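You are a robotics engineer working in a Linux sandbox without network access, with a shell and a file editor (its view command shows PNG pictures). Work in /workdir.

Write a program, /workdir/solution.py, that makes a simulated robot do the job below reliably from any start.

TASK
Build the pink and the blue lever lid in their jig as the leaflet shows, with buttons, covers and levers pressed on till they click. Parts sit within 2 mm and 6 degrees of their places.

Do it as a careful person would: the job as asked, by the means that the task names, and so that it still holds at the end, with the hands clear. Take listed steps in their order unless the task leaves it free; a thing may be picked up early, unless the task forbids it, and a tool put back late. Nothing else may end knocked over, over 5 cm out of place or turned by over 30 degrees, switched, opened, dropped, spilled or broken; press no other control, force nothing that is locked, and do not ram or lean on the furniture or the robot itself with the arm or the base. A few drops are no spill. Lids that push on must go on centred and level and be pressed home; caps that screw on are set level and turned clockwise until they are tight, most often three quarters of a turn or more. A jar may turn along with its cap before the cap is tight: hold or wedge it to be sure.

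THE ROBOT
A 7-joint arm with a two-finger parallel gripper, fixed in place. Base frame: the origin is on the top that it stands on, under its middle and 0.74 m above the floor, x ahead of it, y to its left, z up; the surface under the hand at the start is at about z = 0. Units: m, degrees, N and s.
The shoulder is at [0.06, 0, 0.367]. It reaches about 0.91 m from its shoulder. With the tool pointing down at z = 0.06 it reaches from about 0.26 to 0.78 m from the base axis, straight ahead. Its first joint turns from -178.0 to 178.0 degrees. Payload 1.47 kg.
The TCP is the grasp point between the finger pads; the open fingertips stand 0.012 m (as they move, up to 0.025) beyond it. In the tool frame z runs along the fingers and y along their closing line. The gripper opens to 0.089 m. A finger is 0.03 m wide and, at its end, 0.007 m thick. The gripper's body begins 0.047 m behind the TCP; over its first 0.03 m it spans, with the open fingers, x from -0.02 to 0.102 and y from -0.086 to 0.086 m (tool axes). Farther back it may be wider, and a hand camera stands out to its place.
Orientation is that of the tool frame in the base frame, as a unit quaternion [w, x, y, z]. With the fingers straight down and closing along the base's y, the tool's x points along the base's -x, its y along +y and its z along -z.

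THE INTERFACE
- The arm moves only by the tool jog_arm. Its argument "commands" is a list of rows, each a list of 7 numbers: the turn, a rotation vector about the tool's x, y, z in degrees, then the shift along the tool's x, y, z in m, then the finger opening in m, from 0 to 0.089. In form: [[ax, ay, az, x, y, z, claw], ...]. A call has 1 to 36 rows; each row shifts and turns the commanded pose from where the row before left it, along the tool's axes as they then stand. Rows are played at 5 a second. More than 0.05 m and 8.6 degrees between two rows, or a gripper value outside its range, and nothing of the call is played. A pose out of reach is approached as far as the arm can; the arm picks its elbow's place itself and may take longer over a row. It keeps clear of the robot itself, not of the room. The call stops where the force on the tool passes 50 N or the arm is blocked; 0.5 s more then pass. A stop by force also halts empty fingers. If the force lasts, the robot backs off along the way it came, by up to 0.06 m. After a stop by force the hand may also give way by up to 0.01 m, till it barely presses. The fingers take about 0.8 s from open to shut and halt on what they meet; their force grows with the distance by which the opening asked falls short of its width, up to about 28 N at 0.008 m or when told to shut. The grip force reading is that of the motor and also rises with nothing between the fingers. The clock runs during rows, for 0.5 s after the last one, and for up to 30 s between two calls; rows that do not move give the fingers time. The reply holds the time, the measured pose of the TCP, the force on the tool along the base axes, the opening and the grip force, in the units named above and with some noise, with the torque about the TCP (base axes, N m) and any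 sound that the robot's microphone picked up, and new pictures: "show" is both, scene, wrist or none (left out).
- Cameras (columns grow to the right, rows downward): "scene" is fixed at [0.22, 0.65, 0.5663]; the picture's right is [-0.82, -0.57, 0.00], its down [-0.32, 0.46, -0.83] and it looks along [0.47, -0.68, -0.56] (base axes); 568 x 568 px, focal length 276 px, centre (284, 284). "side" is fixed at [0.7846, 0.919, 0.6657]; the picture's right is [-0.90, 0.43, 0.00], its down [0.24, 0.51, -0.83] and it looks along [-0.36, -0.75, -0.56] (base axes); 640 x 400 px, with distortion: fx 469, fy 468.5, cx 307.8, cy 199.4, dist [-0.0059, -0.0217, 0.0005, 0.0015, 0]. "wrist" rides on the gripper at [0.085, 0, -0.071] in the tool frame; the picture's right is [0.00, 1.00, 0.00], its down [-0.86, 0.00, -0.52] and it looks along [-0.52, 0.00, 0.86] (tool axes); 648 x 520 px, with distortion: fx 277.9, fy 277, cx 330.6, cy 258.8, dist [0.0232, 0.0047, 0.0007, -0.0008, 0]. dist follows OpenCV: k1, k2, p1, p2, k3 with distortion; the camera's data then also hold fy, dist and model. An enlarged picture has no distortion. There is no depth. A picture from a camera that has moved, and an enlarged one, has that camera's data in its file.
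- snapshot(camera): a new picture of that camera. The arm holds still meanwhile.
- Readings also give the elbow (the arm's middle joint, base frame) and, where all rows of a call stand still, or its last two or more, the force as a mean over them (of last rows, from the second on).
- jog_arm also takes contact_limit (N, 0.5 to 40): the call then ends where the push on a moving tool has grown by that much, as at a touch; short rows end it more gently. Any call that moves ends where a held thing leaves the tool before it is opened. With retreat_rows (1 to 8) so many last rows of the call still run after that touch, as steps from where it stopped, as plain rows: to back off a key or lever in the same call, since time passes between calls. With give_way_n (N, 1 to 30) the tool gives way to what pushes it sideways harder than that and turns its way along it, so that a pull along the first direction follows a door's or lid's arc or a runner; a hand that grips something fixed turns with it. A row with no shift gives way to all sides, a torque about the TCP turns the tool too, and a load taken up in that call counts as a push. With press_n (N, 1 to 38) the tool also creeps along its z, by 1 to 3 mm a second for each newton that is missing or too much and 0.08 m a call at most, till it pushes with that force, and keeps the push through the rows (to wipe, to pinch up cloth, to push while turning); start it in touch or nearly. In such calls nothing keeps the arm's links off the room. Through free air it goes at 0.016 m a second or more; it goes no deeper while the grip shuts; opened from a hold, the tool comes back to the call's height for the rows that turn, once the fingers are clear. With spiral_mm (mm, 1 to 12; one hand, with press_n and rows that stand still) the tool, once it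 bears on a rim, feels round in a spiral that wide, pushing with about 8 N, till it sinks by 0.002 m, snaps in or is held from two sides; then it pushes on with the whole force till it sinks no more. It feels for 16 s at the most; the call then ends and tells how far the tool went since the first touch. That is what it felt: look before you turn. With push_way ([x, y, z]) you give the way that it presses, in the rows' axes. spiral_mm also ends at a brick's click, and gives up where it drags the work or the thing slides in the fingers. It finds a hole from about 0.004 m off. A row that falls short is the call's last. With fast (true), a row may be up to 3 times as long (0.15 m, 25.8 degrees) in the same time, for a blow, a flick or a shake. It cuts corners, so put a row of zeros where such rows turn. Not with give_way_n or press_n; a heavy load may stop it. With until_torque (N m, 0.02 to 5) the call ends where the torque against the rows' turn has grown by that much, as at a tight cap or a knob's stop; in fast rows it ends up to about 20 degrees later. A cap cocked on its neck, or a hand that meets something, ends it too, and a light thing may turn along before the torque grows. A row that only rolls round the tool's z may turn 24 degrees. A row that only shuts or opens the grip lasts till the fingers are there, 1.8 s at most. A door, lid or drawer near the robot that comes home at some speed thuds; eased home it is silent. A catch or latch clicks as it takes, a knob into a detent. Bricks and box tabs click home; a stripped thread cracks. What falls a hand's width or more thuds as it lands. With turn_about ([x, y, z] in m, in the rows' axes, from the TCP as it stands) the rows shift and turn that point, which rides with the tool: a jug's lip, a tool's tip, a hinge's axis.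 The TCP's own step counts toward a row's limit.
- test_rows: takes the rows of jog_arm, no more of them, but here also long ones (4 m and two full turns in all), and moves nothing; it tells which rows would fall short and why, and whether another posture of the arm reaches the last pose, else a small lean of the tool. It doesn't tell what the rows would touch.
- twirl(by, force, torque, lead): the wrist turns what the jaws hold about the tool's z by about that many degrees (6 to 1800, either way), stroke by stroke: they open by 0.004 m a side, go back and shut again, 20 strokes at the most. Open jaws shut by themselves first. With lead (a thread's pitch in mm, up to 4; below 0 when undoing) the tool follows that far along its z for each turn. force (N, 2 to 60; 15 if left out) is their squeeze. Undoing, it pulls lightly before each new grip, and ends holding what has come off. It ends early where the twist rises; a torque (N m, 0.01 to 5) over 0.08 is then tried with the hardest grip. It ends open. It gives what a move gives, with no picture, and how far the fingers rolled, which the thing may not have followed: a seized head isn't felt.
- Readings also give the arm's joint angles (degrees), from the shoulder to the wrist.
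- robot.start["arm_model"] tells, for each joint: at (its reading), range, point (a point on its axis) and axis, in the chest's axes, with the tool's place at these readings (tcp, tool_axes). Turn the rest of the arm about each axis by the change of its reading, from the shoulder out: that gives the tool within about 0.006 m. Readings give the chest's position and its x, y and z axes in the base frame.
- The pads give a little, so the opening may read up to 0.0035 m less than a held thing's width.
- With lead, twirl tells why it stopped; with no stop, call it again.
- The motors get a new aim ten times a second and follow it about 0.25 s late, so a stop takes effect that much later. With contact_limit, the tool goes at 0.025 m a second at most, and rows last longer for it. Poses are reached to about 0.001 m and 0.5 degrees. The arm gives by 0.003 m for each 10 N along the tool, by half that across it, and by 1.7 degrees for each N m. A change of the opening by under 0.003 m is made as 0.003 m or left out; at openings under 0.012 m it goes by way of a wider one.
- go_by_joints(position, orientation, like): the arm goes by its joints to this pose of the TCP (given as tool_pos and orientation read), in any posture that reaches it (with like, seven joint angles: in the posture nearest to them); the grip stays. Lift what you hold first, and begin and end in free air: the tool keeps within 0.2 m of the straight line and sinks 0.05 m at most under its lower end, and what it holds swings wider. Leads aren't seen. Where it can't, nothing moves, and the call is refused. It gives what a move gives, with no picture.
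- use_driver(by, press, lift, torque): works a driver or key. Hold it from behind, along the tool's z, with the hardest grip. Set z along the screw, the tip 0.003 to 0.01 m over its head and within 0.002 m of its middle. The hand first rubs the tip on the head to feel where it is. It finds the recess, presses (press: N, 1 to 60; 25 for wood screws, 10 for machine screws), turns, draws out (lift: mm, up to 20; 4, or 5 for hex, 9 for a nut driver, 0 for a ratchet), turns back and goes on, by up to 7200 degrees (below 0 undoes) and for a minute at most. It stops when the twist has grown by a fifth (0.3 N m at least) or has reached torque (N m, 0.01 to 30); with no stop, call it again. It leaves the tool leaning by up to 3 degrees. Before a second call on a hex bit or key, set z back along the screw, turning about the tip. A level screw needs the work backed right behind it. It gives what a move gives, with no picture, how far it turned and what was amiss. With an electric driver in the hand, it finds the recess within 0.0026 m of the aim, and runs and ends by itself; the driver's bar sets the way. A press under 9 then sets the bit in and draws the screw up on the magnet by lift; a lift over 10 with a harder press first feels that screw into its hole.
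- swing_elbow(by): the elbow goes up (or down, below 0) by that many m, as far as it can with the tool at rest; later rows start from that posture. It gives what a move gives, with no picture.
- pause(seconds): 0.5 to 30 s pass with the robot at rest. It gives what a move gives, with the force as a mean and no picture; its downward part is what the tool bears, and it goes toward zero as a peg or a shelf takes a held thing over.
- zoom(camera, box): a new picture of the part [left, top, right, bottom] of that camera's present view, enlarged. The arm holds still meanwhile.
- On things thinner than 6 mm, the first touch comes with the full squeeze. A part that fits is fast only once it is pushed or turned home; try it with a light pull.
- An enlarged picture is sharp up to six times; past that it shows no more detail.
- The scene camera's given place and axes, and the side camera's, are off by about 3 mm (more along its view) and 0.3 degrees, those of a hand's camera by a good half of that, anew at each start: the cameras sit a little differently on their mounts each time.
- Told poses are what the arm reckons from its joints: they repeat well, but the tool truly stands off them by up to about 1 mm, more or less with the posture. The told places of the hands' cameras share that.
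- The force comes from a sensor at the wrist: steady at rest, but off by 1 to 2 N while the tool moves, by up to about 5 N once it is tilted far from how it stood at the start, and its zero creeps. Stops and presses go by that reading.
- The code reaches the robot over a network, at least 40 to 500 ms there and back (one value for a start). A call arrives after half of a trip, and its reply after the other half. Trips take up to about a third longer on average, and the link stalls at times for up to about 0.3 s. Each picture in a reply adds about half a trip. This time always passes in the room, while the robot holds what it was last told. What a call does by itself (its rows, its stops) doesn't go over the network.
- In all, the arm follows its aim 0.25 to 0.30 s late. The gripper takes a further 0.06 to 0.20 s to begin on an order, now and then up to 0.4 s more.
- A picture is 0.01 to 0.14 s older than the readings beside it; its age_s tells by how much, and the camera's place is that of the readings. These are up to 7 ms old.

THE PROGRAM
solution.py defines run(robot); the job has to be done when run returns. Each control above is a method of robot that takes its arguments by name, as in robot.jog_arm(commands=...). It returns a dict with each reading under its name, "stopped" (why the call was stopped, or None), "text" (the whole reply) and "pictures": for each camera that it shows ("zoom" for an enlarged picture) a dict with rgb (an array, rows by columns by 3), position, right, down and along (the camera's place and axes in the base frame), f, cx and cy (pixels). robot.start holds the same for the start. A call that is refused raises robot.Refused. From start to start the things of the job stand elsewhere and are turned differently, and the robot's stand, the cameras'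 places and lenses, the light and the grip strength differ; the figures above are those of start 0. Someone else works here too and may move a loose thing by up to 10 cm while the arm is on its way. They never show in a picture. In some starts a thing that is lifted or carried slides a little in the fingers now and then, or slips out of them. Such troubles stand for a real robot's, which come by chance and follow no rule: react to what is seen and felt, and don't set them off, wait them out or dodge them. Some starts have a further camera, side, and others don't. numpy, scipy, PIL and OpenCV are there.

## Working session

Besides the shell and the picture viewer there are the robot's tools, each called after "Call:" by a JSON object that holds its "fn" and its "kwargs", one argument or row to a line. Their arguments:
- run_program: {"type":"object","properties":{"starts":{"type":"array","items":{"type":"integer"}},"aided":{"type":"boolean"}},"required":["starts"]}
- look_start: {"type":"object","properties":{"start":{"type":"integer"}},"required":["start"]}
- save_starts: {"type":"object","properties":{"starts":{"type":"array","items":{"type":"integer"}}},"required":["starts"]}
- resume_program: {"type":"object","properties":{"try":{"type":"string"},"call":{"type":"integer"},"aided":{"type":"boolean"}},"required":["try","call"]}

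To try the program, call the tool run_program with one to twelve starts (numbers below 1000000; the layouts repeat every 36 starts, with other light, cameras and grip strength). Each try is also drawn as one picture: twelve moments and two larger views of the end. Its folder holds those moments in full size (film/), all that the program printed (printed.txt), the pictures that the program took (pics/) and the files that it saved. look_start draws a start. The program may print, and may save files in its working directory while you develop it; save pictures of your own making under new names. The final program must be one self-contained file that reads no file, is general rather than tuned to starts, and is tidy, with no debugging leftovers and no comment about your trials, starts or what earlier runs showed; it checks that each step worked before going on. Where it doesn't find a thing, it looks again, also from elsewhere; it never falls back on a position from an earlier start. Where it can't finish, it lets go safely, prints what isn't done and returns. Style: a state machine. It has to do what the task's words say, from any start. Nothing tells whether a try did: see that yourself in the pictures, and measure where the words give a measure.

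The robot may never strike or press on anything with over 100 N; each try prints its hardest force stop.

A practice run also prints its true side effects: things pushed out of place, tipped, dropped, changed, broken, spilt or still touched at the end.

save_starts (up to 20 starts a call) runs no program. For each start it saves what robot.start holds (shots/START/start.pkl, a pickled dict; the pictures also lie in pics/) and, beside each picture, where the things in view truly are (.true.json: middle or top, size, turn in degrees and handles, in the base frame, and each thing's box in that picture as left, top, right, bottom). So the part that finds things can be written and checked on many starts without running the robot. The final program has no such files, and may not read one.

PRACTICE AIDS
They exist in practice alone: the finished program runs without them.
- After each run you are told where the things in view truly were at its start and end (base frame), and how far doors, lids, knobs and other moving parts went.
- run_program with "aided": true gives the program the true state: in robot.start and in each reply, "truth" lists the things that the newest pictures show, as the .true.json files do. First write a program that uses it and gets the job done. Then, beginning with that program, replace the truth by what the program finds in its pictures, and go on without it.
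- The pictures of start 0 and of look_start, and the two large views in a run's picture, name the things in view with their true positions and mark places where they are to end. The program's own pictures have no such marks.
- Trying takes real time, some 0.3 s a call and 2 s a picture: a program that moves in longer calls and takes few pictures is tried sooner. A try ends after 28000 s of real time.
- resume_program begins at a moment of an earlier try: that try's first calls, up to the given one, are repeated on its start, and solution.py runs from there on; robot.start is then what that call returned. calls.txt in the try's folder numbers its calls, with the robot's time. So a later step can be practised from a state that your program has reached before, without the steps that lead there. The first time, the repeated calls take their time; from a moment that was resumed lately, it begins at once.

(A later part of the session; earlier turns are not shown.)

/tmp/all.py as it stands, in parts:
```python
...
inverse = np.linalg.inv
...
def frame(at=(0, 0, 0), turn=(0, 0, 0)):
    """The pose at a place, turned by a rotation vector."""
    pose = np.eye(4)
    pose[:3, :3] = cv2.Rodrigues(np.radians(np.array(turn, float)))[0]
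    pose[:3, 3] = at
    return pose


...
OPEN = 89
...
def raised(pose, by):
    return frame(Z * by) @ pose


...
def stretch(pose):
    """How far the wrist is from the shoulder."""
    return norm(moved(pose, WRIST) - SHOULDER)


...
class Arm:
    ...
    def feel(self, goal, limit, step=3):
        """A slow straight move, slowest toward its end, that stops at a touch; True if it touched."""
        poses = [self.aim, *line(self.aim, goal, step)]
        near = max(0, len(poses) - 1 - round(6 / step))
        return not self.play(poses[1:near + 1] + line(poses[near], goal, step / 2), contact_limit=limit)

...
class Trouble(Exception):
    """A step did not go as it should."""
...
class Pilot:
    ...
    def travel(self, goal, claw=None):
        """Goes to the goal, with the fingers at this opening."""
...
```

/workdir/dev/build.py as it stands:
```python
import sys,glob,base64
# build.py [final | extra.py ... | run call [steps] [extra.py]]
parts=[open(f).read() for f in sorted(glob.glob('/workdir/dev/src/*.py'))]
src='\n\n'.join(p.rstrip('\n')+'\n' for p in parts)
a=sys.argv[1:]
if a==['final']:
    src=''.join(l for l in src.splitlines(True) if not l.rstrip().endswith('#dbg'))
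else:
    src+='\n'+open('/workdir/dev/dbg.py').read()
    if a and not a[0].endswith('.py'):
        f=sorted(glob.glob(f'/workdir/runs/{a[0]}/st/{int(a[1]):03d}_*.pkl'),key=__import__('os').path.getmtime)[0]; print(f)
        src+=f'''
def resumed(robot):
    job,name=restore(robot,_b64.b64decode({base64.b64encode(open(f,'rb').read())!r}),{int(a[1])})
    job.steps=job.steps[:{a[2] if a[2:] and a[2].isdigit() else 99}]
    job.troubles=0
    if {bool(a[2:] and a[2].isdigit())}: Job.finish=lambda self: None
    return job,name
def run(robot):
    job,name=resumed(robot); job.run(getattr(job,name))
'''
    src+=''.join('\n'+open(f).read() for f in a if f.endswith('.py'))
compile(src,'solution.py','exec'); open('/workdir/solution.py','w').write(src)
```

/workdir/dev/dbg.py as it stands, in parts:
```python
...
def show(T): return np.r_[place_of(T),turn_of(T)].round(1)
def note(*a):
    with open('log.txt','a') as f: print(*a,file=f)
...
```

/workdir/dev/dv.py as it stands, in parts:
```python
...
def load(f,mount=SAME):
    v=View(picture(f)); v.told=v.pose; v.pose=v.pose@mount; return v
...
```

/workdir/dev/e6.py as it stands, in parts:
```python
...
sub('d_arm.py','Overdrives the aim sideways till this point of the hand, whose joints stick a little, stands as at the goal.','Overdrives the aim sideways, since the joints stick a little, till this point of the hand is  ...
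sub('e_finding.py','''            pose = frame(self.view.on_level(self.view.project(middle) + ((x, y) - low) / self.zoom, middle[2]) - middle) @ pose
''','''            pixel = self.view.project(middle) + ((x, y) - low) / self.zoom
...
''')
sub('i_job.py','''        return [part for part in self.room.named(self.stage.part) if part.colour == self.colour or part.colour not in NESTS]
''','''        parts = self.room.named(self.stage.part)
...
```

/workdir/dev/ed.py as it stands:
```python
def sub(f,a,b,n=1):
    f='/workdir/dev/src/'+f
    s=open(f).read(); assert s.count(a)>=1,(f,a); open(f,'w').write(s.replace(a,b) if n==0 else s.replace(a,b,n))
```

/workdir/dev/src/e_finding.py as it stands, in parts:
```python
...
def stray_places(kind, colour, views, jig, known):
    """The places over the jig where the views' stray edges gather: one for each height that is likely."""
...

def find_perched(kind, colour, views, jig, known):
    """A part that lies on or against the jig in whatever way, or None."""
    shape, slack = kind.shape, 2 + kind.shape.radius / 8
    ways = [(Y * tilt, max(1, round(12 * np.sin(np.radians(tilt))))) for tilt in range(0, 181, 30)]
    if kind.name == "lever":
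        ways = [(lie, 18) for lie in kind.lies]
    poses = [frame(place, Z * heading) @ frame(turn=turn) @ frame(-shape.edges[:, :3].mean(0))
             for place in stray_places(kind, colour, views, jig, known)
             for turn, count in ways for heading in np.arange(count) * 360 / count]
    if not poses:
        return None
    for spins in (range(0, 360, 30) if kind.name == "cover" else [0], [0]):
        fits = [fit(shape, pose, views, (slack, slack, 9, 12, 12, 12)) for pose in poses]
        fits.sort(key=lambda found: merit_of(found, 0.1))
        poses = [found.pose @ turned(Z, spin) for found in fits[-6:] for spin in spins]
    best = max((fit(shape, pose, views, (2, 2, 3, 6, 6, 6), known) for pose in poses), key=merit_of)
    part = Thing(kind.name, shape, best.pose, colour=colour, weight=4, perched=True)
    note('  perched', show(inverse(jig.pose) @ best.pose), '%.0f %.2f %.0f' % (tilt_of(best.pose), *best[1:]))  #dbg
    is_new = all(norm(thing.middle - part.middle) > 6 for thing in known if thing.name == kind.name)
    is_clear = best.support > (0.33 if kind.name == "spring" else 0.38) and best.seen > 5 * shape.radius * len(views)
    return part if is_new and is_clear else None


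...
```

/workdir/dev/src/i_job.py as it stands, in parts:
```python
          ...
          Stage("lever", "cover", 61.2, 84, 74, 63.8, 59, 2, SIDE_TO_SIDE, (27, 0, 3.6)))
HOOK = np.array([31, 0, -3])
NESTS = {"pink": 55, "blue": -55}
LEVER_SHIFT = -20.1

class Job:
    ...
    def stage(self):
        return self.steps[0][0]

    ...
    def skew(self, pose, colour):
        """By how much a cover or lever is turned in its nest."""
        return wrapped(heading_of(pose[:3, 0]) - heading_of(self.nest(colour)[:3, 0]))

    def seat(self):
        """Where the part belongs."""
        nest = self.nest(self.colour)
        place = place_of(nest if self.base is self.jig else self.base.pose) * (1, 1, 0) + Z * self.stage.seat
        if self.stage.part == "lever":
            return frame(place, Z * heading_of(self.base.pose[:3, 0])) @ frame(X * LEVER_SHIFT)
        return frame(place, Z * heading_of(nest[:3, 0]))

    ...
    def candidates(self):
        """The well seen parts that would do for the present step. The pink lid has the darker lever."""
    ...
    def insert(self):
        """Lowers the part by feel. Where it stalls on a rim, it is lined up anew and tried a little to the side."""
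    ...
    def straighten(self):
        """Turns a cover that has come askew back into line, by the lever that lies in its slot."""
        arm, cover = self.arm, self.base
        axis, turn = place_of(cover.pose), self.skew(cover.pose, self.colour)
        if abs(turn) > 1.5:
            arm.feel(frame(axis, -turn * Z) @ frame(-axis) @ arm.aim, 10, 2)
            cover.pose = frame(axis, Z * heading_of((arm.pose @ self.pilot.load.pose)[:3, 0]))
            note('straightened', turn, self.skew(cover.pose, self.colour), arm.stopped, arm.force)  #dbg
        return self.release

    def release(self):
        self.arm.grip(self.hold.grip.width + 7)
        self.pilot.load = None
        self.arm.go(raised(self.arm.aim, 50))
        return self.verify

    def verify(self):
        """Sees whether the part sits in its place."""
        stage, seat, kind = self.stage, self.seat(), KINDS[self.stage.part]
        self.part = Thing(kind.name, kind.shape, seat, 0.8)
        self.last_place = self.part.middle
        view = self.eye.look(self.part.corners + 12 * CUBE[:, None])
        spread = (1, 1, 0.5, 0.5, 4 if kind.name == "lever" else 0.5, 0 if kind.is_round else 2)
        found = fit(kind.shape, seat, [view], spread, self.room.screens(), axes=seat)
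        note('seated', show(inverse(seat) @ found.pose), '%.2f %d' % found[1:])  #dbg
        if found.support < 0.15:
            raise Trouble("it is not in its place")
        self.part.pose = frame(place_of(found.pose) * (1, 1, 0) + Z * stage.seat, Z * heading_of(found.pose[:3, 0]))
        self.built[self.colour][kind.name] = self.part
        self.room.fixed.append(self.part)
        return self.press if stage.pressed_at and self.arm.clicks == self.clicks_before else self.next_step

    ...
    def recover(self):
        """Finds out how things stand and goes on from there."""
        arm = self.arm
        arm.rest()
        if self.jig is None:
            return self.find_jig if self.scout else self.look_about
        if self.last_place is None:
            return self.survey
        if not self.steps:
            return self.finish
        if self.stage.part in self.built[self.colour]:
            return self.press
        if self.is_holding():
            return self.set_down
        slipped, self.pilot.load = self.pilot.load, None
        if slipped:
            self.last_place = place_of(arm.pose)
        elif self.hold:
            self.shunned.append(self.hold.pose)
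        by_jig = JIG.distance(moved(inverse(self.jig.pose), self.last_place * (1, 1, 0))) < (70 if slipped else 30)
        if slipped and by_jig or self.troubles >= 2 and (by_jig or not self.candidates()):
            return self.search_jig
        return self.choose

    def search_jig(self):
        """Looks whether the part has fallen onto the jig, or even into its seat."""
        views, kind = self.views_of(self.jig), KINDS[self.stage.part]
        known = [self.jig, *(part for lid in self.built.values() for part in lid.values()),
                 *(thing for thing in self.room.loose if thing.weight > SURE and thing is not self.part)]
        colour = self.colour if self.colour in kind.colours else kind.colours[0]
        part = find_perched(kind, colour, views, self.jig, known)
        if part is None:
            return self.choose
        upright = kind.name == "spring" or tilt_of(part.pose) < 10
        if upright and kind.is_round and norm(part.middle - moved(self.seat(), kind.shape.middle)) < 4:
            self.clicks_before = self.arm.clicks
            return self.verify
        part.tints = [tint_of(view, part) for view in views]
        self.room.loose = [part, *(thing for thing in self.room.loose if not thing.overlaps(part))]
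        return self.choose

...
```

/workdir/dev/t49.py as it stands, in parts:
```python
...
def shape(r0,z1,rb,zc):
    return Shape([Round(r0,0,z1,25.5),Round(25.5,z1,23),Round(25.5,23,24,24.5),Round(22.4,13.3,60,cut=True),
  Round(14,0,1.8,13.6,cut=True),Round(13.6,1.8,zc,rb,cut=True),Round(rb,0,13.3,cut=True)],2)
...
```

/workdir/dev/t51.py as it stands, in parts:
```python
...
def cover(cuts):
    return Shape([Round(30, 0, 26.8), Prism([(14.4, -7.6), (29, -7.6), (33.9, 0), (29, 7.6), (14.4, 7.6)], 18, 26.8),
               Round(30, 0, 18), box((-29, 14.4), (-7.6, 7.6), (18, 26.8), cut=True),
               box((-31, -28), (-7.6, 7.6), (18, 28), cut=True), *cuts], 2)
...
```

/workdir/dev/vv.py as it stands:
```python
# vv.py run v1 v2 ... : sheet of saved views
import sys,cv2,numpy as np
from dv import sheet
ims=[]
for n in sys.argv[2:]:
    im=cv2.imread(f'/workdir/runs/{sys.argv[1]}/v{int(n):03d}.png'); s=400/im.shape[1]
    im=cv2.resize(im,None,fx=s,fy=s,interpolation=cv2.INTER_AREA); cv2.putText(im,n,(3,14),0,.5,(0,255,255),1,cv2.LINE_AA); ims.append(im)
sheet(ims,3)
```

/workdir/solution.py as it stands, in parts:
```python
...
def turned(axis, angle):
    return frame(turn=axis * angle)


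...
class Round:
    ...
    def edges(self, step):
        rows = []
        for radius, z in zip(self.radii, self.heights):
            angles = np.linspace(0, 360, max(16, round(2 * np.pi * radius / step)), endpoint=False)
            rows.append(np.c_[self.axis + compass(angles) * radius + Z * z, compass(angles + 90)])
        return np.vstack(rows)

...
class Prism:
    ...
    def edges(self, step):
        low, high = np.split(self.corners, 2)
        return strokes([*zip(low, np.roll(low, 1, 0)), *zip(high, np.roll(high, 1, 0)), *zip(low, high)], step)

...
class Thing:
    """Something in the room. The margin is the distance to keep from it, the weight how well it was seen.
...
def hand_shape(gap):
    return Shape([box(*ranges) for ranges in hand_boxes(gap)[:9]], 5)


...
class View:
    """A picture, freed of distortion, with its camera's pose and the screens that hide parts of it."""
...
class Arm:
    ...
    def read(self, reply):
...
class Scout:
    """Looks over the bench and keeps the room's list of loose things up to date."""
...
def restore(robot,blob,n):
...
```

```bash
cd /workdir/dev; cp -r src src_077; python3 - <<'EOF'
from ed import sub
sub('i_job.py', """HOOK = np.array([31, 0, -3])
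""", """HOOK = np.array([31, 0, -3])
FULCRUM = np.array([20, 0, 0.4])  # where the lever lies on the button
""")
sub('i_job.py', """            note('straightened', turn, self.skew(cover.pose, self.colour), arm.stopped, arm.force)  #dbg
        return self.release
""", """            note('straightened', turn, self.skew(cover.pose, self.colour), arm.stopped, arm.force)  #dbg
        return self.lean_back

    def lean_back(self):
        \"\"\"Eases the lever forward and lowers its heavy end. Let go when level, it rocks and may topple out.\"\"\"
        arm, held = self.arm, self.pilot.load.pose
        ahead = arm.aim @ held @ frame(X * (-0.3 - (inverse(self.seat()) @ arm.pose @ held)[0, 3]))
        poses = [ahead @ frame(FULCRUM, -tilt * Y) @ frame(-FULCRUM) @ inverse(held) for tilt in (7, 5, 3, 0)]
        arm.feel(next((pose for pose in poses if stretch(pose) > 215), poses[-1]), 2, 2)
        note('leaned', show(inverse(self.seat()) @ arm.pose @ held), stretch(arm.pose))  #dbg
        return self.release
""")
sub('i_job.py', """        if found.support < 0.15:
            raise Trouble("it is not in its place")""", """        if found.support < (0.36 if kind.name == "lever" else 0.15):  # the empty slot has edges like the lever's
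            raise Trouble("it is not in its place")""")
sub('i_job.py', """        if self.stage.part in self.built[self.colour]:
            return self.press
""", """        if self.stage.part in self.built[self.colour]:
            self.pilot.travel(raised(arm.aim, 20), OPEN)
            self.room.fixed.remove(self.built[self.colour].pop(self.stage.part))
            return self.verify
""")
sub('e_finding.py', """        ways = [(lie, 18) for lie in kind.lies]""", """        ways = [(lie, 18) for lie in (*kind.lies, -35 * Y, -70 * Y)]""")
EOF
python3 build.py; python3 smoke.py | wc -l; python3 build.py 077_start130 405 2
```

```text
40
/workdir/runs/077_start130/st/405_verify.pkl
```

```bash
cd /workdir/dev; python3 - <<'EOF'
from ed import sub
sub('i_job.py', """        if slipped and by_jig or self.troubles >= 2 and (by_jig or not self.candidates()):""", """        if by_jig and self.part not in self.room.loose or self.troubles >= 2 and (by_jig or not self.candidates()):""")
EOF
awk 'length>120 && !/#dbg/' src/*.py; python3 build.py 077_start130 405 2
```

```text
/workdir/runs/077_start130/st/405_verify.pkl
```

Call:
{"fn": "resume_program", "kwargs": {
  "try": "077_start130",
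  "call": 405
}}

```text
start 130: the program ran to its end; ended at 1156 s after 333 calls; force stops 0; side effects: none; picture: runs/078_start130/film.png
truly, at the start (base frame, m): lid valve middle [0.844, 0.113, 0.023], turned -45.0 degrees; valve seal middle [0.514, 0.427, 0.006], turned 21.0 degrees; lid stopper middle [0.593, 0.114, 0.012], turned -89.0 degrees; valve spring middle [0.564, -0.003, 0.008], turned -132.0 degrees; lid valve middle [0.375, -0.238, 0.023], turned 153.0 degrees; valve seal middle [0.231, -0.017, 0.006], turned -17.0 degrees; lid stopper middle [0.53, 0.042, 0.012], turned -33.0 degrees; valve spring middle [0.344, -0.018, 0.008], turned -21.0 degrees; valve button middle [0.483, 0.308, 0.006], turned 95.0 degrees; lid cover middle [0.738, 0.437, 0.014], turned 138.0 degrees; lid lever middle [0.658, 0.312, 0.005], turned -156.0 degrees; valve button middle [0.197, -0.101, 0.006], turned -6.0 degrees; lid cover middle [0.462, -0.037, 0.014], turned -6.0 degrees; lid lever middle [0.331, 0.055, 0.005], turned -45.0 degrees; leaflet middle [0.664, -0.084, 0.133], turned -135.0 degrees
truly, at the end (base frame, m): lid valve middle [0.404, 0.099, 0.035], turned -81.0 degrees; valve seal middle [0.404, 0.099, 0.022], turned -6.0 degrees; lid stopper middle [0.48, 0.177, 0.032], turned -75.0 degrees; valve spring middle [0.403, 0.098, 0.041], turned -126.0 degrees; lid valve middle [0.48, 0.177, 0.035], turned -139.0 degrees; valve seal middle [0.48, 0.177, 0.022], turned 20.0 degrees; lid stopper middle [0.404, 0.099, 0.032], turned -19.0 degrees; valve spring middle [0.48, 0.177, 0.041], turned 3.0 degrees; valve button middle [0.48, 0.177, 0.056], turned 82.0 degrees; lid cover middle [0.482, 0.175, 0.052], turned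 -45.0 degrees; lid lever middle [0.457, 0.207, 0.044], turned -39.0 degrees; valve button middle [0.404, 0.099, 0.056], turned 39.0 degrees; lid cover middle [0.405, 0.097, 0.052], turned -45.0 degrees; lid lever middle [0.331, 0.055, 0.005], turned -45.0 degrees
lever of the pink lid: it is not in its place
lever of the pink lid: it is nowhere to be seen
lever of the pink lid: it is nowhere to be seen
lever of the pink lid: it is nowhere to be seen
Letting go: there is no free way for the arm
Not done: lever of the pink lid, lever of the blue lid
```

```bash
cd /workdir/dev; grep -E "STATE|perched|votes|TROUBLE|view [0-9]+$" ../runs/078_start130/log.txt | cut -c1-200 | head -16; grep -E "perched|votes|TROUBLE" ../runs/078_start130/log.txt | cut -c1-200; tail -8 ../runs/078_start130/log.txt | cut -c1-200; python3 vv.py 078_start130 63 64 65
```

```text
STATE verify lever pink 443 s call 405
   view 62
TROUBLE it is not in its place 
STATE recover lever pink 445 s call 407
STATE search_jig lever pink 446 s call 408
   view 63
   view 64
   view 65
  votes 0.055353597 [0.04899999871850014, 0.04500000178813934, 0.050999999046325684, 0.054999999701976776]
STATE choose lever pink 454 s call 418
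   view 66
   view 67
   view 68
   view 69
   view 70
   view 71
TROUBLE it is not in its place 
  votes 0.055353597 [0.04899999871850014, 0.04500000178813934, 0.050999999046325684, 0.054999999701976776]
TROUBLE it is nowhere to be seen 
  votes 0.05613788 [0.04699999839067459, 0.04699999839067459, 0.05299999937415123, 0.0560000017285347]
TROUBLE it is nowhere to be seen 
  votes 0.057511512 [0.04899999871850014, 0.04699999839067459, 0.05400000140070915, 0.057999998331069946]
TROUBLE it is nowhere to be seen 
   t1149.0 [ 46.  579.2 300.1  -0.1  -0.1 149.9] J [  45.   22.    2.   92.   -1.   65. -150.] F [-0.3  0.4 -0.2] g88.7   
   t1152.8 [ 46.  300.1 299.4  -0.1  -0.2  -0.2] J [ 44. -33.   2. 151.   1.  61.  -0.] F [ 0.   0.1 -0.3] g88.7   
   t1154.3 [ 46.  229.7 209.7  -0.2  -0.2  -0.1] J [ 44. -42.   2. 173.   2.  49.  -1.] F [-0.3  0.1 -0.2] g88.7   
   t1155.5 [ 46.  229.9 210.   -0.2  -0.2  -0.1] J [ 44. -42.   2. 172.   2.  50.  -1.] F [-0.   0.2 -0.3] g88.7   
   view 154
  seen lever pale [331.1  55.    0.7  -3.3  -4.6 -45.1] (1119, 0.97, 1.0, 0.63) w1.5; doubts
TROUBLE it is nowhere to be seen 
STATE give_up lever pink 806 s call 738
```

View /tmp/a.png

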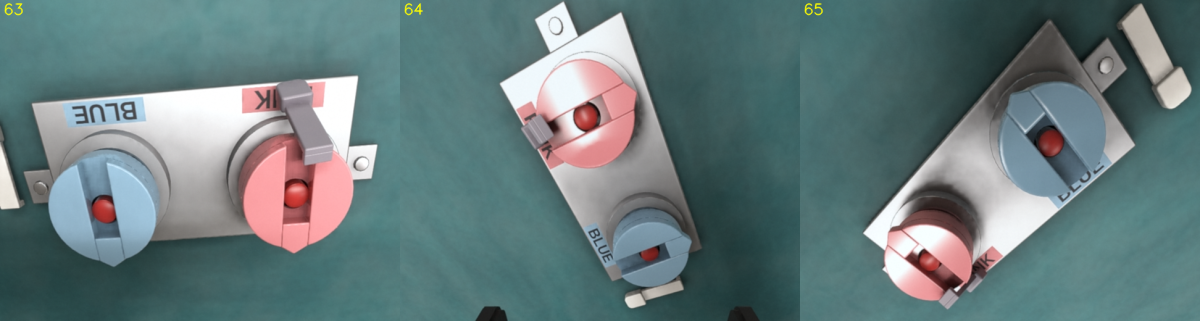

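```bash
cd /workdir/dev; python3 - <<'EOF'
from ed import sub
sub('e_finding.py', """def find_perched(kind, colour, views, jig, known):
    \"\"\"A part that lies on or against the jig in whatever way, or None.\"\"\"""", """def find_perched(kind, colour, views, jig, known, guesses):
    \"\"\"A part that lies on or against the jig, like one of the guesses or in whatever other way; or None.\"\"\"""")
sub('e_finding.py', """    poses = [frame(place, Z * heading) @ frame(turn=turn) @ frame(-shape.edges[:, :3].mean(0))
             for place in stray_places(kind, colour, views, jig, known)
             for turn, count in ways for heading in np.arange(count) * 360 / count]
""", """    poses = guesses + [frame(place, Z * heading) @ frame(turn=turn) @ frame(-shape.edges[:, :3].mean(0))
                       for place in stray_places(kind, colour, views, jig, known)
                       for turn, count in ways for heading in np.arange(count) * 360 / count]
""")
sub('i_job.py', """        part = find_perched(kind, colour, views, self.jig, known)
""", """        part = find_perched(kind, colour, views, self.jig, known,
                            [self.seat() @ pose for pose in TOPPLED] if kind.name == "lever" else [])
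""")
sub('i_job.py', """FULCRUM = np.array([20, 0, 0.4])  # where the lever lies on the button
""", """FULCRUM = np.array([20, 0, 0.4])  # where the lever lies on the button
TOPPLED = [frame((-19, 0, -17), Z * turn) @ turned(Y, -tilt) for turn in (-20, 0, 20) for tilt in (55, 70)]
""")
EOF
cat > t78.py <<'EOF'
import glob,sys,pickle
sys.path.insert(0,'/workdir')
import solution as S
from solution import *
class R: 
    start={}; Refused=Exception
S.Scout.find_outlooks=lambda s: []
S.note=print
exec(open('dv.py').read()) if 0 else None
d='/workdir/runs/078_start130'
job,name=S.restore(R,open(sorted(glob.glob(d+'/st/*search_jig.pkl'))[0],'rb').read(),0)
def load(n):
    m=pickle.load(open(f'{d}/v{n:03d}.pkl','rb')); rgb=cv2.imread(f'{d}/v{n:03d}.png')[...,::-1].copy()
    p=m['pose']
    return View(dict(rgb=rgb,f=m['f'],cx=m['cx'],cy=m['cy'],position=p[:3,3]/1000,right=p[:3,0],down=p[:3,1],along=p[:3,2]),p,[Thing('hand',hand_shape(round(m['gap'])),m['hand'])])
views=[load(n) for n in (63,64,65)]
job.views_of=lambda jig: views
print(job.search_jig()); p=job.room.loose[0]; print(p.name,p.middle,show(inverse(job.seat())@p.pose),p.tints,[ (t.name,t.tints) for t in job.room.loose if t.name=='lever'])
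print(job.candidates()[0] is p)
EOF
python3 build.py; python3 t78.py 2>&1 | tail -8 | cut -c1-400
```

```text
  votes 0.055353597 [0.04899999871850014, 0.04500000178813934, 0.050999999046325684, 0.054999999701976776]
  perched [ 60.6  37.3  43.  -53.5 -56.1 -73.7] 71 0.48 734
<bound method Job.choose of <solution.Job object at 0x7fd8b7f08ad0>>
lever [458.  207.7  43.6] [-16.5   5.8 -18.2   1.8 -71.3   3.7] [np.float32(-0.2028074), np.float32(-0.11654398), np.float32(-0.22324109)] [('lever', [np.float32(-0.2028074), np.float32(-0.11654398), np.float32(-0.22324109)]), ('lever', [np.float32(1.2416397), np.float32(0.92146164), np.float32(1.2720712)])]
True
```

```bash
cd /workdir/dev; python3 build.py 077_start130 405 2
```

```text
/workdir/runs/077_start130/st/405_verify.pkl
```

Call:
{"fn": "resume_program", "kwargs": {
  "try": "077_start130",
  "call": 405
}}

```text
start 130: the program ran to its end; ended at 752 s after 114 calls; force stops 0; side effects: none; picture: runs/079_start130/film.png
truly, at the start (base frame, m): lid valve middle [0.844, 0.113, 0.023], turned -45.0 degrees; valve seal middle [0.514, 0.427, 0.006], turned 21.0 degrees; lid stopper middle [0.593, 0.114, 0.012], turned -89.0 degrees; valve spring middle [0.564, -0.003, 0.008], turned -132.0 degrees; lid valve middle [0.375, -0.238, 0.023], turned 153.0 degrees; valve seal middle [0.231, -0.017, 0.006], turned -17.0 degrees; lid stopper middle [0.53, 0.042, 0.012], turned -33.0 degrees; valve spring middle [0.344, -0.018, 0.008], turned -21.0 degrees; valve button middle [0.483, 0.308, 0.006], turned 95.0 degrees; lid cover middle [0.738, 0.437, 0.014], turned 138.0 degrees; lid lever middle [0.658, 0.312, 0.005], turned -156.0 degrees; valve button middle [0.197, -0.101, 0.006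], turned -6.0 degrees; lid cover middle [0.462, -0.037, 0.014], turned -6.0 degrees; lid lever middle [0.331, 0.055, 0.005], turned -45.0 degrees; leaflet middle [0.664, -0.084, 0.133], turned -135.0 degrees
truly, at the end (base frame, m): lid stopper middle [0.48, 0.177, 0.032], turned -76.0 degrees; lid stopper middle [0.404, 0.099, 0.032], turned -19.0 degrees; valve button middle [0.481, 0.177, 0.056], turned 82.0 degrees; lid cover middle [0.482, 0.175, 0.052], turned -46.0 degrees; lid lever middle [0.467, 0.191, 0.063], turned -46.0 degrees; lid cover middle [0.405, 0.097, 0.052], turned -45.0 degrees; lid lever middle [0.39, 0.113, 0.063], turned -45.0 degrees; leaflet middle [0.664, -0.085, 0.133], turned -135.0 degrees
lever of the pink lid: it is not in its place
```

```bash
cd /workdir/dev; grep -E "STATE|perched|TROUBLE|^plan|leaned|^insert|seated|pressed|way" ../runs/079_start130/log.txt | cut -c1-170 | head -60; grep -B4 "^leaned" ../runs/079_start130/log.txt | cut -c1-200; python3 build.py 077_start138 406 2
```

```text
STATE verify lever pink 2 s call 405
seated [-0.7  0.1  0.  -0.1 -5.8  0.2] 0.36 261
TROUBLE it is not in its place 
STATE recover lever pink 4 s call 407
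STATE search_jig lever pink 4 s call 408
  perched [ 60.3  37.4  44.2 -53.1 -56.5 -73. ] 71 0.48 736
STATE choose lever pink 13 s call 418
plan lever [459.  206.4  44.2 -25.8 -67.9 -34.9] [ 30.3 440.4  44.2 -53.  -18.2 -71. ] open 31.8 cost 15.3 False
STATE approach lever pink 14 s call 418
plan lever [456.9 206.   44.2 -26.  -67.9 -35.1] [ 30.4 438.5  44.2 -53.1 -17.8 -71.4] open 31.8 cost 12.6 False
STATE grasp lever pink 18 s call 423
STATE set_down lever pink 22 s call 427
  way Turnover(lean=np.float64(-15.37653613821267), roll=0, tilt=0, cost=0)
STATE choose lever pink 33 s call 438
plan lever [373.3 288.1   2.9  -2.5  -5.1 -48.2] [ 46.3 426.9  27.6   0.    0.  -94.5] open 31.8 cost 1.4 True
STATE approach lever pink 33 s call 438
plan lever [373.1 288.1   2.8  -2.6  -4.9 -48.2] [ 46.3 426.8  27.6   0.    0.  -94.5] open 31.8 cost 1.1 True
STATE grasp lever pink 38 s call 445
STATE carry lever pink 41 s call 448
STATE line_up lever pink 43 s call 450
STATE insert lever pink 45 s call 452
insert 0 height 62.6 off [-0.5 -0.1  1.4 -0.2 -0.   0. ]
STATE straighten lever pink 58 s call 460
STATE lean_back lever pink 58 s call 460
leaned [-0.4 -0.7 -1.1 -0.1 -6.8 -0.1] 441.4238237706898
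STATE release lever pink 62 s call 461
STATE verify lever pink 63 s call 463
seated [ 1.  -0.3  0.3  0.1 -9.5 -0.4] 0.49 253
STATE press lever pink 65 s call 465
pressed 1 force 26.4 [ 1.   0.9 -1.2]
STATE next_step lever pink 94 s call 481
STATE choose lever blue 94 s call 481
plan lever [332.   56.    2.9  -2.3  -5.6 -45.3] [ 16.6 263.8  27.5  -0.    0.  -61.9] open 31.8 cost 3.7 True
STATE approach lever blue 94 s call 481
plan lever [331.   55.4   1.7  -1.9  -4.6 -45.4] [ 16.5 262.7  27.   -0.    0.  -61.9] open 31.8 cost 3.1 True
STATE grasp lever blue 101 s call 490
STATE carry lever blue 104 s call 494
STATE line_up lever blue 106 s call 496
STATE insert lever blue 108 s call 498
insert 0 height 61.0 off [-0.9  0.5 -0.2 -0.  -0.   0. ]
STATE straighten lever blue 116 s call 502
STATE lean_back lever blue 116 s call 502
leaned [-0.2 -0.3 -2.5  0.  -7.  -0.2] 336.23295000493124
STATE release lever blue 120 s call 503
STATE verify lever blue 121 s call 505
seated [ 1.2 -0.5 -0.2 -0.  -8.   0.5] 0.54 231
STATE press lever blue 123 s call 507
pressed 1 force 21.6 [ 0.1  0.8 -1.2]
STATE next_step lever blue 142 s call 519
STATE <lambda> 142 s call 519
insert 0 height 62.6 off [-0.5 -0.1  1.4 -0.2 -0.   0. ]
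STATE straighten lever pink 58 s call 460
STATE lean_back lever pink 58 s call 460
   t679.8 [ 28.6 440.6  83.9  -1.5  -0.2 -73.7] J [ 36.  23.  -7. 135.   3.  22.  73.] F [ 0.3 -0.1 -0.7] g18.0   
leaned [-0.4 -0.7 -1.1 -0.1 -6.8 -0.1] 441.4238237706898
--
insert 0 height 61.0 off [-0.9  0.5 -0.2 -0.  -0.   0. ]
STATE straighten lever blue 116 s call 502
STATE lean_back lever blue 116 s call 502
   t733.3 [ 23.3 338.   82.7  -2.1  -0.9 -69. ] J [ 33.  11.  -8. 156.  -3.  12.  73.] F [ 0.5 -0.2 -0.5] g18.0   
leaned [-0.2 -0.3 -2.5  0.  -7.  -0.2] 336.23295000493124
/workdir/runs/077_start138/st/406_straighten.pkl
```

Call:
{"fn": "resume_program", "kwargs": {
  "try": "077_start138",
  "call": 406
}}

```text
start 138: the program ran to its end; ended at 811 s after 176 calls; force stops 0; side effects: none; picture: runs/080_start138/film.png
truly, at the start (base frame, m): lid valve middle [0.504, -0.01, 0.023], turned -175.0 degrees; valve seal middle [0.69, 0.289, 0.006], turned -99.0 degrees; lid stopper middle [0.503, 0.12, 0.012], turned 139.0 degrees; valve spring middle [0.491, 0.305, 0.008], turned 134.0 degrees; lid valve middle [0.6, 0.051, 0.023], turned -145.0 degrees; valve seal middle [0.256, -0.183, 0.006], turned -75.0 degrees; lid stopper middle [0.335, -0.08, 0.012], turned -153.0 degrees; valve spring middle [0.295, -0.13, 0.008], turned -139.0 degrees; valve button middle [0.414, 0.233, 0.006], turned 103.0 degrees; lid cover middle [0.597, 0.163, 0.014], turned -57.0 degrees; lid lever middle [0.467, 0.193, 0.005], turned -142.0 degrees; valve button middle [0.285, -0.372, 0.006], turned -145.0 degrees; lid cover middle [0.349, -0.307, 0.014], turned 149.0 degrees; lid lever middle [0.396, -0.025, 0.005], turned -105.0 degrees; leaflet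 middle [0.593, -0.155, 0.133], turned -135.0 degrees
truly, at the end (base frame, m): lid valve middle [0.41, 0.106, 0.035], turned -155.0 degrees; valve seal middle [0.332, 0.028, 0.022], turned -117.0 degrees; lid stopper middle [0.41, 0.106, 0.032], turned 144.0 degrees; valve spring middle [0.332, 0.029, 0.041], turned 100.0 degrees; lid valve middle [0.332, 0.028, 0.035], turned -143.0 degrees; valve seal middle [0.41, 0.106, 0.022], turned -14.0 degrees; lid stopper middle [0.332, 0.028, 0.032], turned -127.0 degrees; valve spring middle [0.41, 0.106, 0.041], turned -101.0 degrees; valve button middle [0.41, 0.106, 0.056], turned 90.0 degrees; lid cover middle [0.411, 0.105, 0.052], turned -45.0 degrees; lid lever middle [0.396, 0.12, 0.063], turned -45.0 degrees; valve button middle [0.332, 0.028, 0.056], turned -71.0 degrees; lid cover middle [0.333, 0.027, 0.052], turned -46.0 degrees; lid lever middle [0.318, 0.042, 0.063], turned -45.0 degrees; leaflet middle [0.593, -0.155, 0.133], turned -135.0 degrees
lever of the pink lid: it did not click
lever of the pink lid: it is not in its place
lever of the blue lid: it did not click
```

```bash
cd /workdir/dev; grep -E "STATE|perched|TROUBLE|^plan|leaned|^insert|seated|pressed|way|view" ../runs/080_start138/log.txt | cut -c1-170 | head -70; grep -B22 -m1 "^pressed" ../runs/080_start138/log.txt | cut -c1-130
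```

```text
STATE straighten lever pink 385 s call 406
STATE lean_back lever pink 385 s call 406
leaned [-0.5  0.2 -1.5 -0.  -7.  -0.1] 344.3833599342145
STATE release lever pink 389 s call 407
STATE verify lever pink 390 s call 409
   view 65
seated [ 0.3  1.8  0.2 -0.1 -2.2 -2.7] 0.40 286
STATE press lever pink 391 s call 411
pressed 0 force 40.0 [ 0.3  0.3 -1.2]
TROUBLE it did not click 
STATE recover lever pink 431 s call 429
STATE verify lever pink 433 s call 431
   view 66
seated [ 0.6  1.3 -0.2 -0.  -1.8 -1.4] 0.25 249
TROUBLE it is not in its place 
STATE recover lever pink 435 s call 433
STATE search_jig lever pink 437 s call 434
   view 67
   view 68
   view 69
  perched [ 55.2  35.1  44.  -53.5 -56.9 -75.3] 71 0.44 717
STATE choose lever pink 457 s call 444
plan lever [385.5 130.8  44.  -25.8 -68.3 -37.1] [ 24.5 343.9  45.5  12.9   5.5 -66.9] open 31.8 cost 24.6 False
STATE approach lever pink 459 s call 444
   view 70
plan lever [386.7 130.3  44.  -26.2 -68.2 -37.6] [ 24.4 344.9  45.1  10.6   4.4 -67.4] open 31.8 cost 23.4 False
STATE grasp lever pink 466 s call 449
STATE set_down lever pink 470 s call 453
  way Turnover(lean=np.float64(-33.0), roll=0, tilt=None, cost=0)
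   view 71
   view 72
STATE choose lever pink 481 s call 466
plan lever [294.3 230.7   2.3   5.7  -2.6 131.3] [ 39.8 328.4  27.3   0.   -0.   91.6] open 31.8 cost 1.1 True
STATE approach lever pink 481 s call 466
   view 73
   view 74
plan lever [294.  230.3   2.3   5.8  -3.  132. ] [ 39.8 328.3  27.3   0.   -0.   92.3] open 31.8 cost 1.0 True
STATE grasp lever pink 488 s call 475
STATE carry lever pink 491 s call 478
STATE line_up lever pink 494 s call 480
   view 75
STATE insert lever pink 495 s call 482
insert 0 height 61.9 off [-0.6 -0.   0.7  0.3 -0.1  0.1]
STATE straighten lever pink 506 s call 487
STATE lean_back lever pink 508 s call 488
leaned [-0.4 -0.6 -1.8  0.  -6.8 -0.1] 343.2687792638612
STATE release lever pink 511 s call 489
STATE verify lever pink 513 s call 491
   view 76
seated [ 0.3  0.5 -0.4  0.  -2.6 -0.6] 0.52 268
STATE press lever pink 514 s call 493
pressed 1 force 15.8 [ 0.2  0.3 -0.9]
STATE next_step lever pink 529 s call 504
STATE choose lever blue 529 s call 504
plan lever [ 396.5  -26.3    0.    -4.8   -6.5 -105.6] [ -5.8 336.   26.9  -0.   -0.   80.2] open 28 cost 13.1 False
STATE approach lever blue 530 s call 504
   view 77
   view 78
plan lever [ 396.   -24.8    2.6   -4.3   -3.6 -105.4] [ -5.6 335.5  28.2  -0.   -0.   80.1] open 28 cost 10.9 False
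STATE grasp lever blue 538 s call 513
STATE set_down lever blue 541 s call 517
  way Turnover(lean=np.float64(4.786614860259239), roll=0, tilt=0, cost=0)
   view 79
   view 80
STATE choose lever blue 552 s call 528
plan lever [577.9 115.    3.1  -3.5  -4.  -77.6] [ 15.5 531.3  28.1  -0.   -0.   86.9] open 31.8 cost 1.1 True
STATE approach lever blue 552 s call 528
   view 81
   view 82
plan lever [577.5 115.    3.   -3.5  -4.  -77.6] [ 15.5 531.   28.   -0.   -0.   86.8] open 31.8 cost 1.0 True
STATE verify lever pink 390 s call 409
   t591.4 [ 24.1 344.9 132.7  -1.7  -0.5 111.3] J [  29.    1.   -5.  155.   -4.   24. -107.] F [-0.5 -0.6  0.6] g24.9   
   view 65
seated [ 0.3  1.8  0.2 -0.1 -2.2 -2.7] 0.40 286
STATE press lever pink 391 s call 411
   t593.0 [ 24.1 344.9 132.6  -1.7  -0.5 111.3] J [  29.    1.   -5.  155.   -4.   24. -107.] F [-0.5 -0.6  0.6] g0.0   
   t595.4 [ 15.9 366.9 133.5   0.1   0.   26.5] J [ 26.   4. -10. 150.   2.  26. -28.] F [-0.8 -0.3  0.9] g0.0   
   t596.3 [ 15.9 366.9 108.5  -0.    0.1  26.4] J [ 25.   9.  -9. 150.   4.  21. -30.] F [-0.3 -0.3  1. ] g0.0   
   t598.6 [ 15.9 367.4  90.3   0.1   0.   26.5] J [ 25.  13.  -8. 150.   6.  17. -31.] F [-0.6 -0.5  1. ] g0.0  stopped in row 9: 
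   t599.5 [ 15.9 367.4  90.3   0.1   0.   26.5] J [ 25.  13.  -8. 150.   6.  17. -31.] F [-1.5 -0.8  3.8] g0.0   
   t600.3 [ 15.9 367.4  90.2   0.1   0.   26.5] J [ 25.  13.  -8. 150.   6.  17. -31.] F [-1.7 -1.3  8.3] g0.0   
   t601.2 [ 15.9 367.4  90.2   0.1   0.   26.5] J [ 25.  13.  -8. 150.   6.  17. -31.] F [-2.7 -1.4 11.1] g0.0   
   t602.0 [ 15.9 367.4  90.2   0.1   0.   26.5] J [ 25.  13.  -8. 150.   6.  17. -31.] F [-3.7 -1.7 13.7] g0.0   
   t602.9 [ 15.9 367.5  90.2   0.1   0.   26.5] J [ 25.  13.  -8. 150.   6.  17. -31.] F [-4.7 -1.8 16.5] g0.0   
   t603.8 [ 15.9 367.5  90.2   0.   -0.1  26.5] J [ 25.  13.  -8. 150.   6.  17. -31.] F [-5.  -2.4 21. ] g0.0   
   t604.6 [ 15.9 367.4  90.2   0.   -0.1  26.4] J [ 25.  13.  -8. 150.   6.  17. -31.] F [-4.1 -2.3 22.5] g0.0   
   t605.5 [ 15.9 367.4  90.2   0.   -0.1  26.5] J [ 24.  13.  -8. 150.   6.  17. -31.] F [-5.4 -0.5 25.2] g0.0   
   t606.3 [ 15.8 367.4  90.2   0.1  -0.2  26.6] J [ 25.  13.  -8. 150.   6.  17. -31.] F [-5.6 -0.9 29.5] g0.0   
   t607.2 [ 15.9 367.4  90.2   0.   -0.2  26.6] J [ 25.  13.  -8. 150.   6.  17. -31.] F [-6.3 -3.1 32.7] g0.0   
   t608.0 [ 15.8 367.4  90.2   0.   -0.2  26.6] J [ 25.  13.  -8. 150.   6.  17. -31.] F [-5.9 -1.2 34.1] g0.0   
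   t608.9 [ 15.8 367.3  90.2   0.   -0.3  26.6] J [ 25.  13.  -8. 150.   6.  17. -31.] F [-5.  -0.9 35.7] g0.0   
   t609.7 [ 15.8 367.4  90.2   0.   -0.3  26.6] J [ 25.  13.  -8. 150.   6.  17. -31.] F [-6.8 -1.7 41. ] g0.0   
pressed 0 force 40.0 [ 0.3  0.3 -1.2]
```

```bash
cd /workdir/dev; python3 vv.py 080_start138 65 66 75 76; cp /tmp/a.png /tmp/b.png; python3 vv.py 077_start138 62 63 64 65; grep -B3 -A8 -m1 "^leaned" ../runs/080_start138/log.txt | cut -c1-150; grep -A9 "STATE line_up lever pink" ../runs/080_start138/log.txt | cut -c1-150
```

```text
STATE straighten lever pink 385 s call 406
STATE lean_back lever pink 385 s call 406
   t588.0 [ 24.  344.9  83.2  -1.8  -0.6 111.3] J [  29.   12.   -5.  155.   -4.   13. -107.] F [-0.5 -0.6  0.9] g0.0   
leaned [-0.5  0.2 -1.5 -0.  -7.  -0.1] 344.3833599342145
STATE release lever pink 389 s call 407
   t589.2 [ 24.  345.   83.1  -1.7  -0.5 111.3] J [  29.   12.   -5.  155.   -4.   13. -107.] F [-0.6 -0.6  0.8] g24.9   
   t590.3 [ 24.  344.8 133.   -1.8  -0.6 111.3] J [  29.    0.   -5.  155.   -4.   24. -107.] F [-0.6 -0.7  0.8] g24.9   
STATE verify lever pink 390 s call 409
   t591.4 [ 24.1 344.9 132.7  -1.7  -0.5 111.3] J [  29.    1.   -5.  155.   -4.   24. -107.] F [-0.5 -0.6  0.6] g24.9   
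   view 65
seated [ 0.3  1.8  0.2 -0.1 -2.2 -2.7] 0.40 286
STATE press lever pink 391 s call 411
STATE line_up lever pink 494 s call 480
   t687.9 [ 20.4 305.8 110.5   4.5   2.2 -65.3] J [ 31.   1. -12. 160.  13.  22.  53.] F [-0.2 -0.2  0.5] g17.9   
   view 75
held [-0.4 -0.2  0. ] [-0.1 -0.4 -0.4] 0.52
base cover [-0.1  0.4  0. ] [ 0.  0. -2.] 0.54
STATE insert lever pink 495 s call 482
   t689.2 [ 23.  349.1 108.3  12.2   4.4 -70.4] J [ 29.   9. -10. 148.  27.  31.  42.] F [-0.2 -0.3  0.9] g17.9   
   t690.1 [ 23.  348.5 108.4  12.1   4.4 -70.4] J [ 29.   9. -10. 148.  27.  30.  42.] F [-0.3 -0.5  0.4] g17.9   
   t692.6 [ 22.9 349.3  96.2  12.1   4.3 -70.3] J [ 29.  12.  -9. 148.  29.  29.  40.] F [ 0.3 -0.5  1.1] g17.9  stopped in row 7: the force on the to
hook at 0.0 [-0.5  0.5  1. ]
```

View /tmp/b.png

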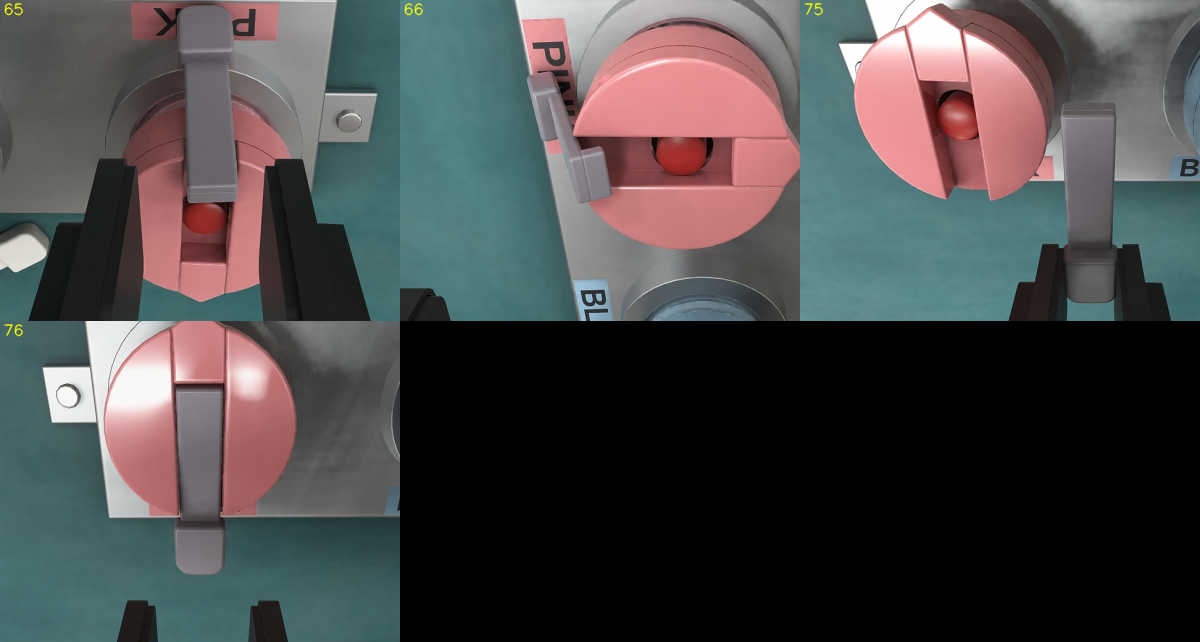

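View /tmp/a.png

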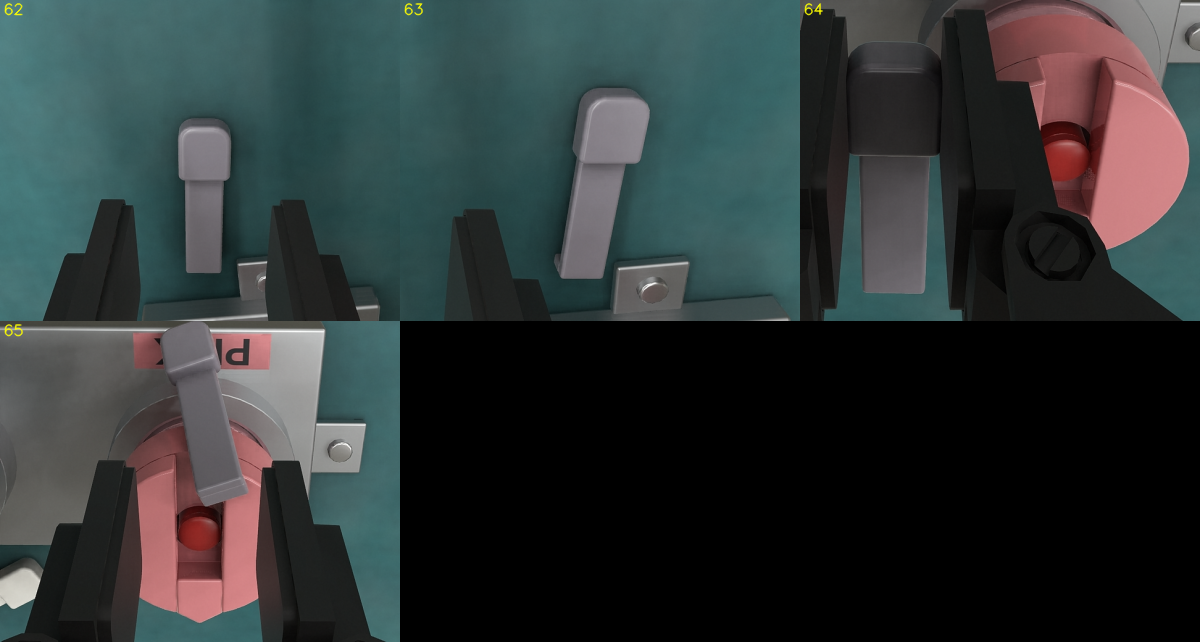

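```bash
cd /workdir/dev; cat > ../solution.py <<'EOF'
import cv2
def run(robot):
    print(robot.start['time'], robot.start['finger_gap'], robot.start['stopped'], robot.start.get('heard'))
    r=robot.zoom(camera='wrist',box=[200,130,460,340]); cv2.imwrite('v001.png',r['pictures']['zoom']['rgb'][...,::-1])
    r=robot.pause(seconds=1); print(r['finger_gap'])
EOF
sed -n '392,410p' ../runs/077_start138/calls.txt | cut -c1-140
```

```text
392 574.0 s jog_arm
393 575.0 s jog_arm
394 576.1 s jog_arm
395 579.2 s go_by_joints
396 580.3 s pause
397 580.5 s zoom
398 582.5 s jog_arm
399 583.4 s jog_arm
400 584.2 s jog_arm
401 585.1 s jog_arm
402 586.0 s jog_arm
403 588.1 s jog_arm
404 590.3 s jog_arm
405 591.8 s jog_arm
406 592.8 s jog_arm
407 593.9 s jog_arm
408 595.0 s pause
409 595.1 s zoom
410 597.1 s jog_arm
```

Call:
{"fn": "resume_program", "kwargs": {
  "try": "077_start138",
  "call": 406
}}

```text
start 138: the program ran to its end; ended at 586 s after 2 calls; force stops 0; side effects: none; picture: runs/081_start138/film.png
truly, at the start (base frame, m): lid valve middle [0.504, -0.01, 0.023], turned -175.0 degrees; valve seal middle [0.69, 0.289, 0.006], turned -99.0 degrees; lid stopper middle [0.503, 0.12, 0.012], turned 139.0 degrees; valve spring middle [0.491, 0.305, 0.008], turned 134.0 degrees; lid valve middle [0.6, 0.051, 0.023], turned -145.0 degrees; valve seal middle [0.256, -0.183, 0.006], turned -75.0 degrees; lid stopper middle [0.335, -0.08, 0.012], turned -153.0 degrees; valve spring middle [0.295, -0.13, 0.008], turned -139.0 degrees; valve button middle [0.414, 0.233, 0.006], turned 103.0 degrees; lid cover middle [0.597, 0.163, 0.014], turned -57.0 degrees; lid lever middle [0.467, 0.193, 0.005], turned -142.0 degrees; valve button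 middle [0.285, -0.372, 0.006], turned -145.0 degrees; lid cover middle [0.349, -0.307, 0.014], turned 149.0 degrees; lid lever middle [0.396, -0.025, 0.005], turned -105.0 degrees; leaflet middle [0.593, -0.155, 0.133], turned -135.0 degrees
truly, at the end (base frame, m): lid stopper middle [0.41, 0.106, 0.032], turned 144.0 degrees; lid stopper middle [0.333, 0.028, 0.032], turned -126.0 degrees; valve button middle [0.409, 0.107, 0.056], turned 90.0 degrees; lid cover middle [0.411, 0.105, 0.052], turned -45.0 degrees; lid lever middle [0.381, 0.13, 0.044], turned -61.0 degrees; valve button middle [0.333, 0.029, 0.056], turned -70.0 degrees; lid cover middle [0.334, 0.027, 0.052], turned -45.0 degrees; lid lever middle [0.396, -0.025, 0.005], turned -105.0 degrees; leaflet middle [0.593, -0.155, 0.133], turned -135.0 degrees
584.5 0.0249 None None
0.0249
```

```bash
cd /workdir/dev; python3 build.py 077_start138 406 1
```

```text
/workdir/runs/077_start138/st/406_straighten.pkl
```

Call:
{"fn": "resume_program", "kwargs": {
  "try": "077_start138",
  "call": 405
}}

```text
start 138: the program ran to its end; ended at 604 s after 16 calls; force stops 0; side effects: none; picture: runs/082_start138/film.png
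truly, at the start (base frame, m): lid valve middle [0.504, -0.01, 0.023], turned -175.0 degrees; valve seal middle [0.69, 0.289, 0.006], turned -99.0 degrees; lid stopper middle [0.503, 0.12, 0.012], turned 139.0 degrees; valve spring middle [0.491, 0.305, 0.008], turned 134.0 degrees; lid valve middle [0.6, 0.051, 0.023], turned -145.0 degrees; valve seal middle [0.256, -0.183, 0.006], turned -75.0 degrees; lid stopper middle [0.335, -0.08, 0.012], turned -153.0 degrees; valve spring middle [0.295, -0.13, 0.008], turned -139.0 degrees; valve button middle [0.414, 0.233, 0.006], turned 103.0 degrees; lid cover middle [0.597, 0.163, 0.014], turned -57.0 degrees; lid lever middle [0.467, 0.193, 0.005], turned -142.0 degrees; valve button middle [0.285, -0.372, 0.006], turned -145.0 degrees; lid cover middle [0.349, -0.307, 0.014], turned 149.0 degrees; lid lever middle [0.396, -0.025, 0.005], turned -105.0 degrees; leaflet middle [0.593, -0.155, 0.133], turned -135.0 degrees
truly, at the end (base frame, m): lid valve middle [0.41, 0.106, 0.035], turned -156.0 degrees; valve seal middle [0.332, 0.029, 0.022], turned -116.0 degrees; lid stopper middle [0.41, 0.107, 0.032], turned 143.0 degrees; valve spring middle [0.333, 0.028, 0.041], turned 101.0 degrees; lid valve middle [0.333, 0.029, 0.035], turned -142.0 degrees; valve seal middle [0.41, 0.106, 0.022], turned -16.0 degrees; lid stopper middle [0.333, 0.028, 0.032], turned -126.0 degrees; valve spring middle [0.41, 0.106, 0.041], turned -102.0 degrees; valve button middle [0.41, 0.106, 0.056], turned 89.0 degrees; lid cover middle [0.412, 0.105, 0.052], turned -46.0 degrees; lid lever middle [0.397, 0.121, 0.063], turned -46.0 degrees; valve button middle [0.333, 0.029, 0.056], turned -70.0 degrees; lid cover middle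 [0.334, 0.027, 0.052], turned -45.0 degrees; lid lever middle [0.396, -0.025, 0.005], turned -105.0 degrees; leaflet middle [0.593, -0.155, 0.133], turned -135.0 degrees
```

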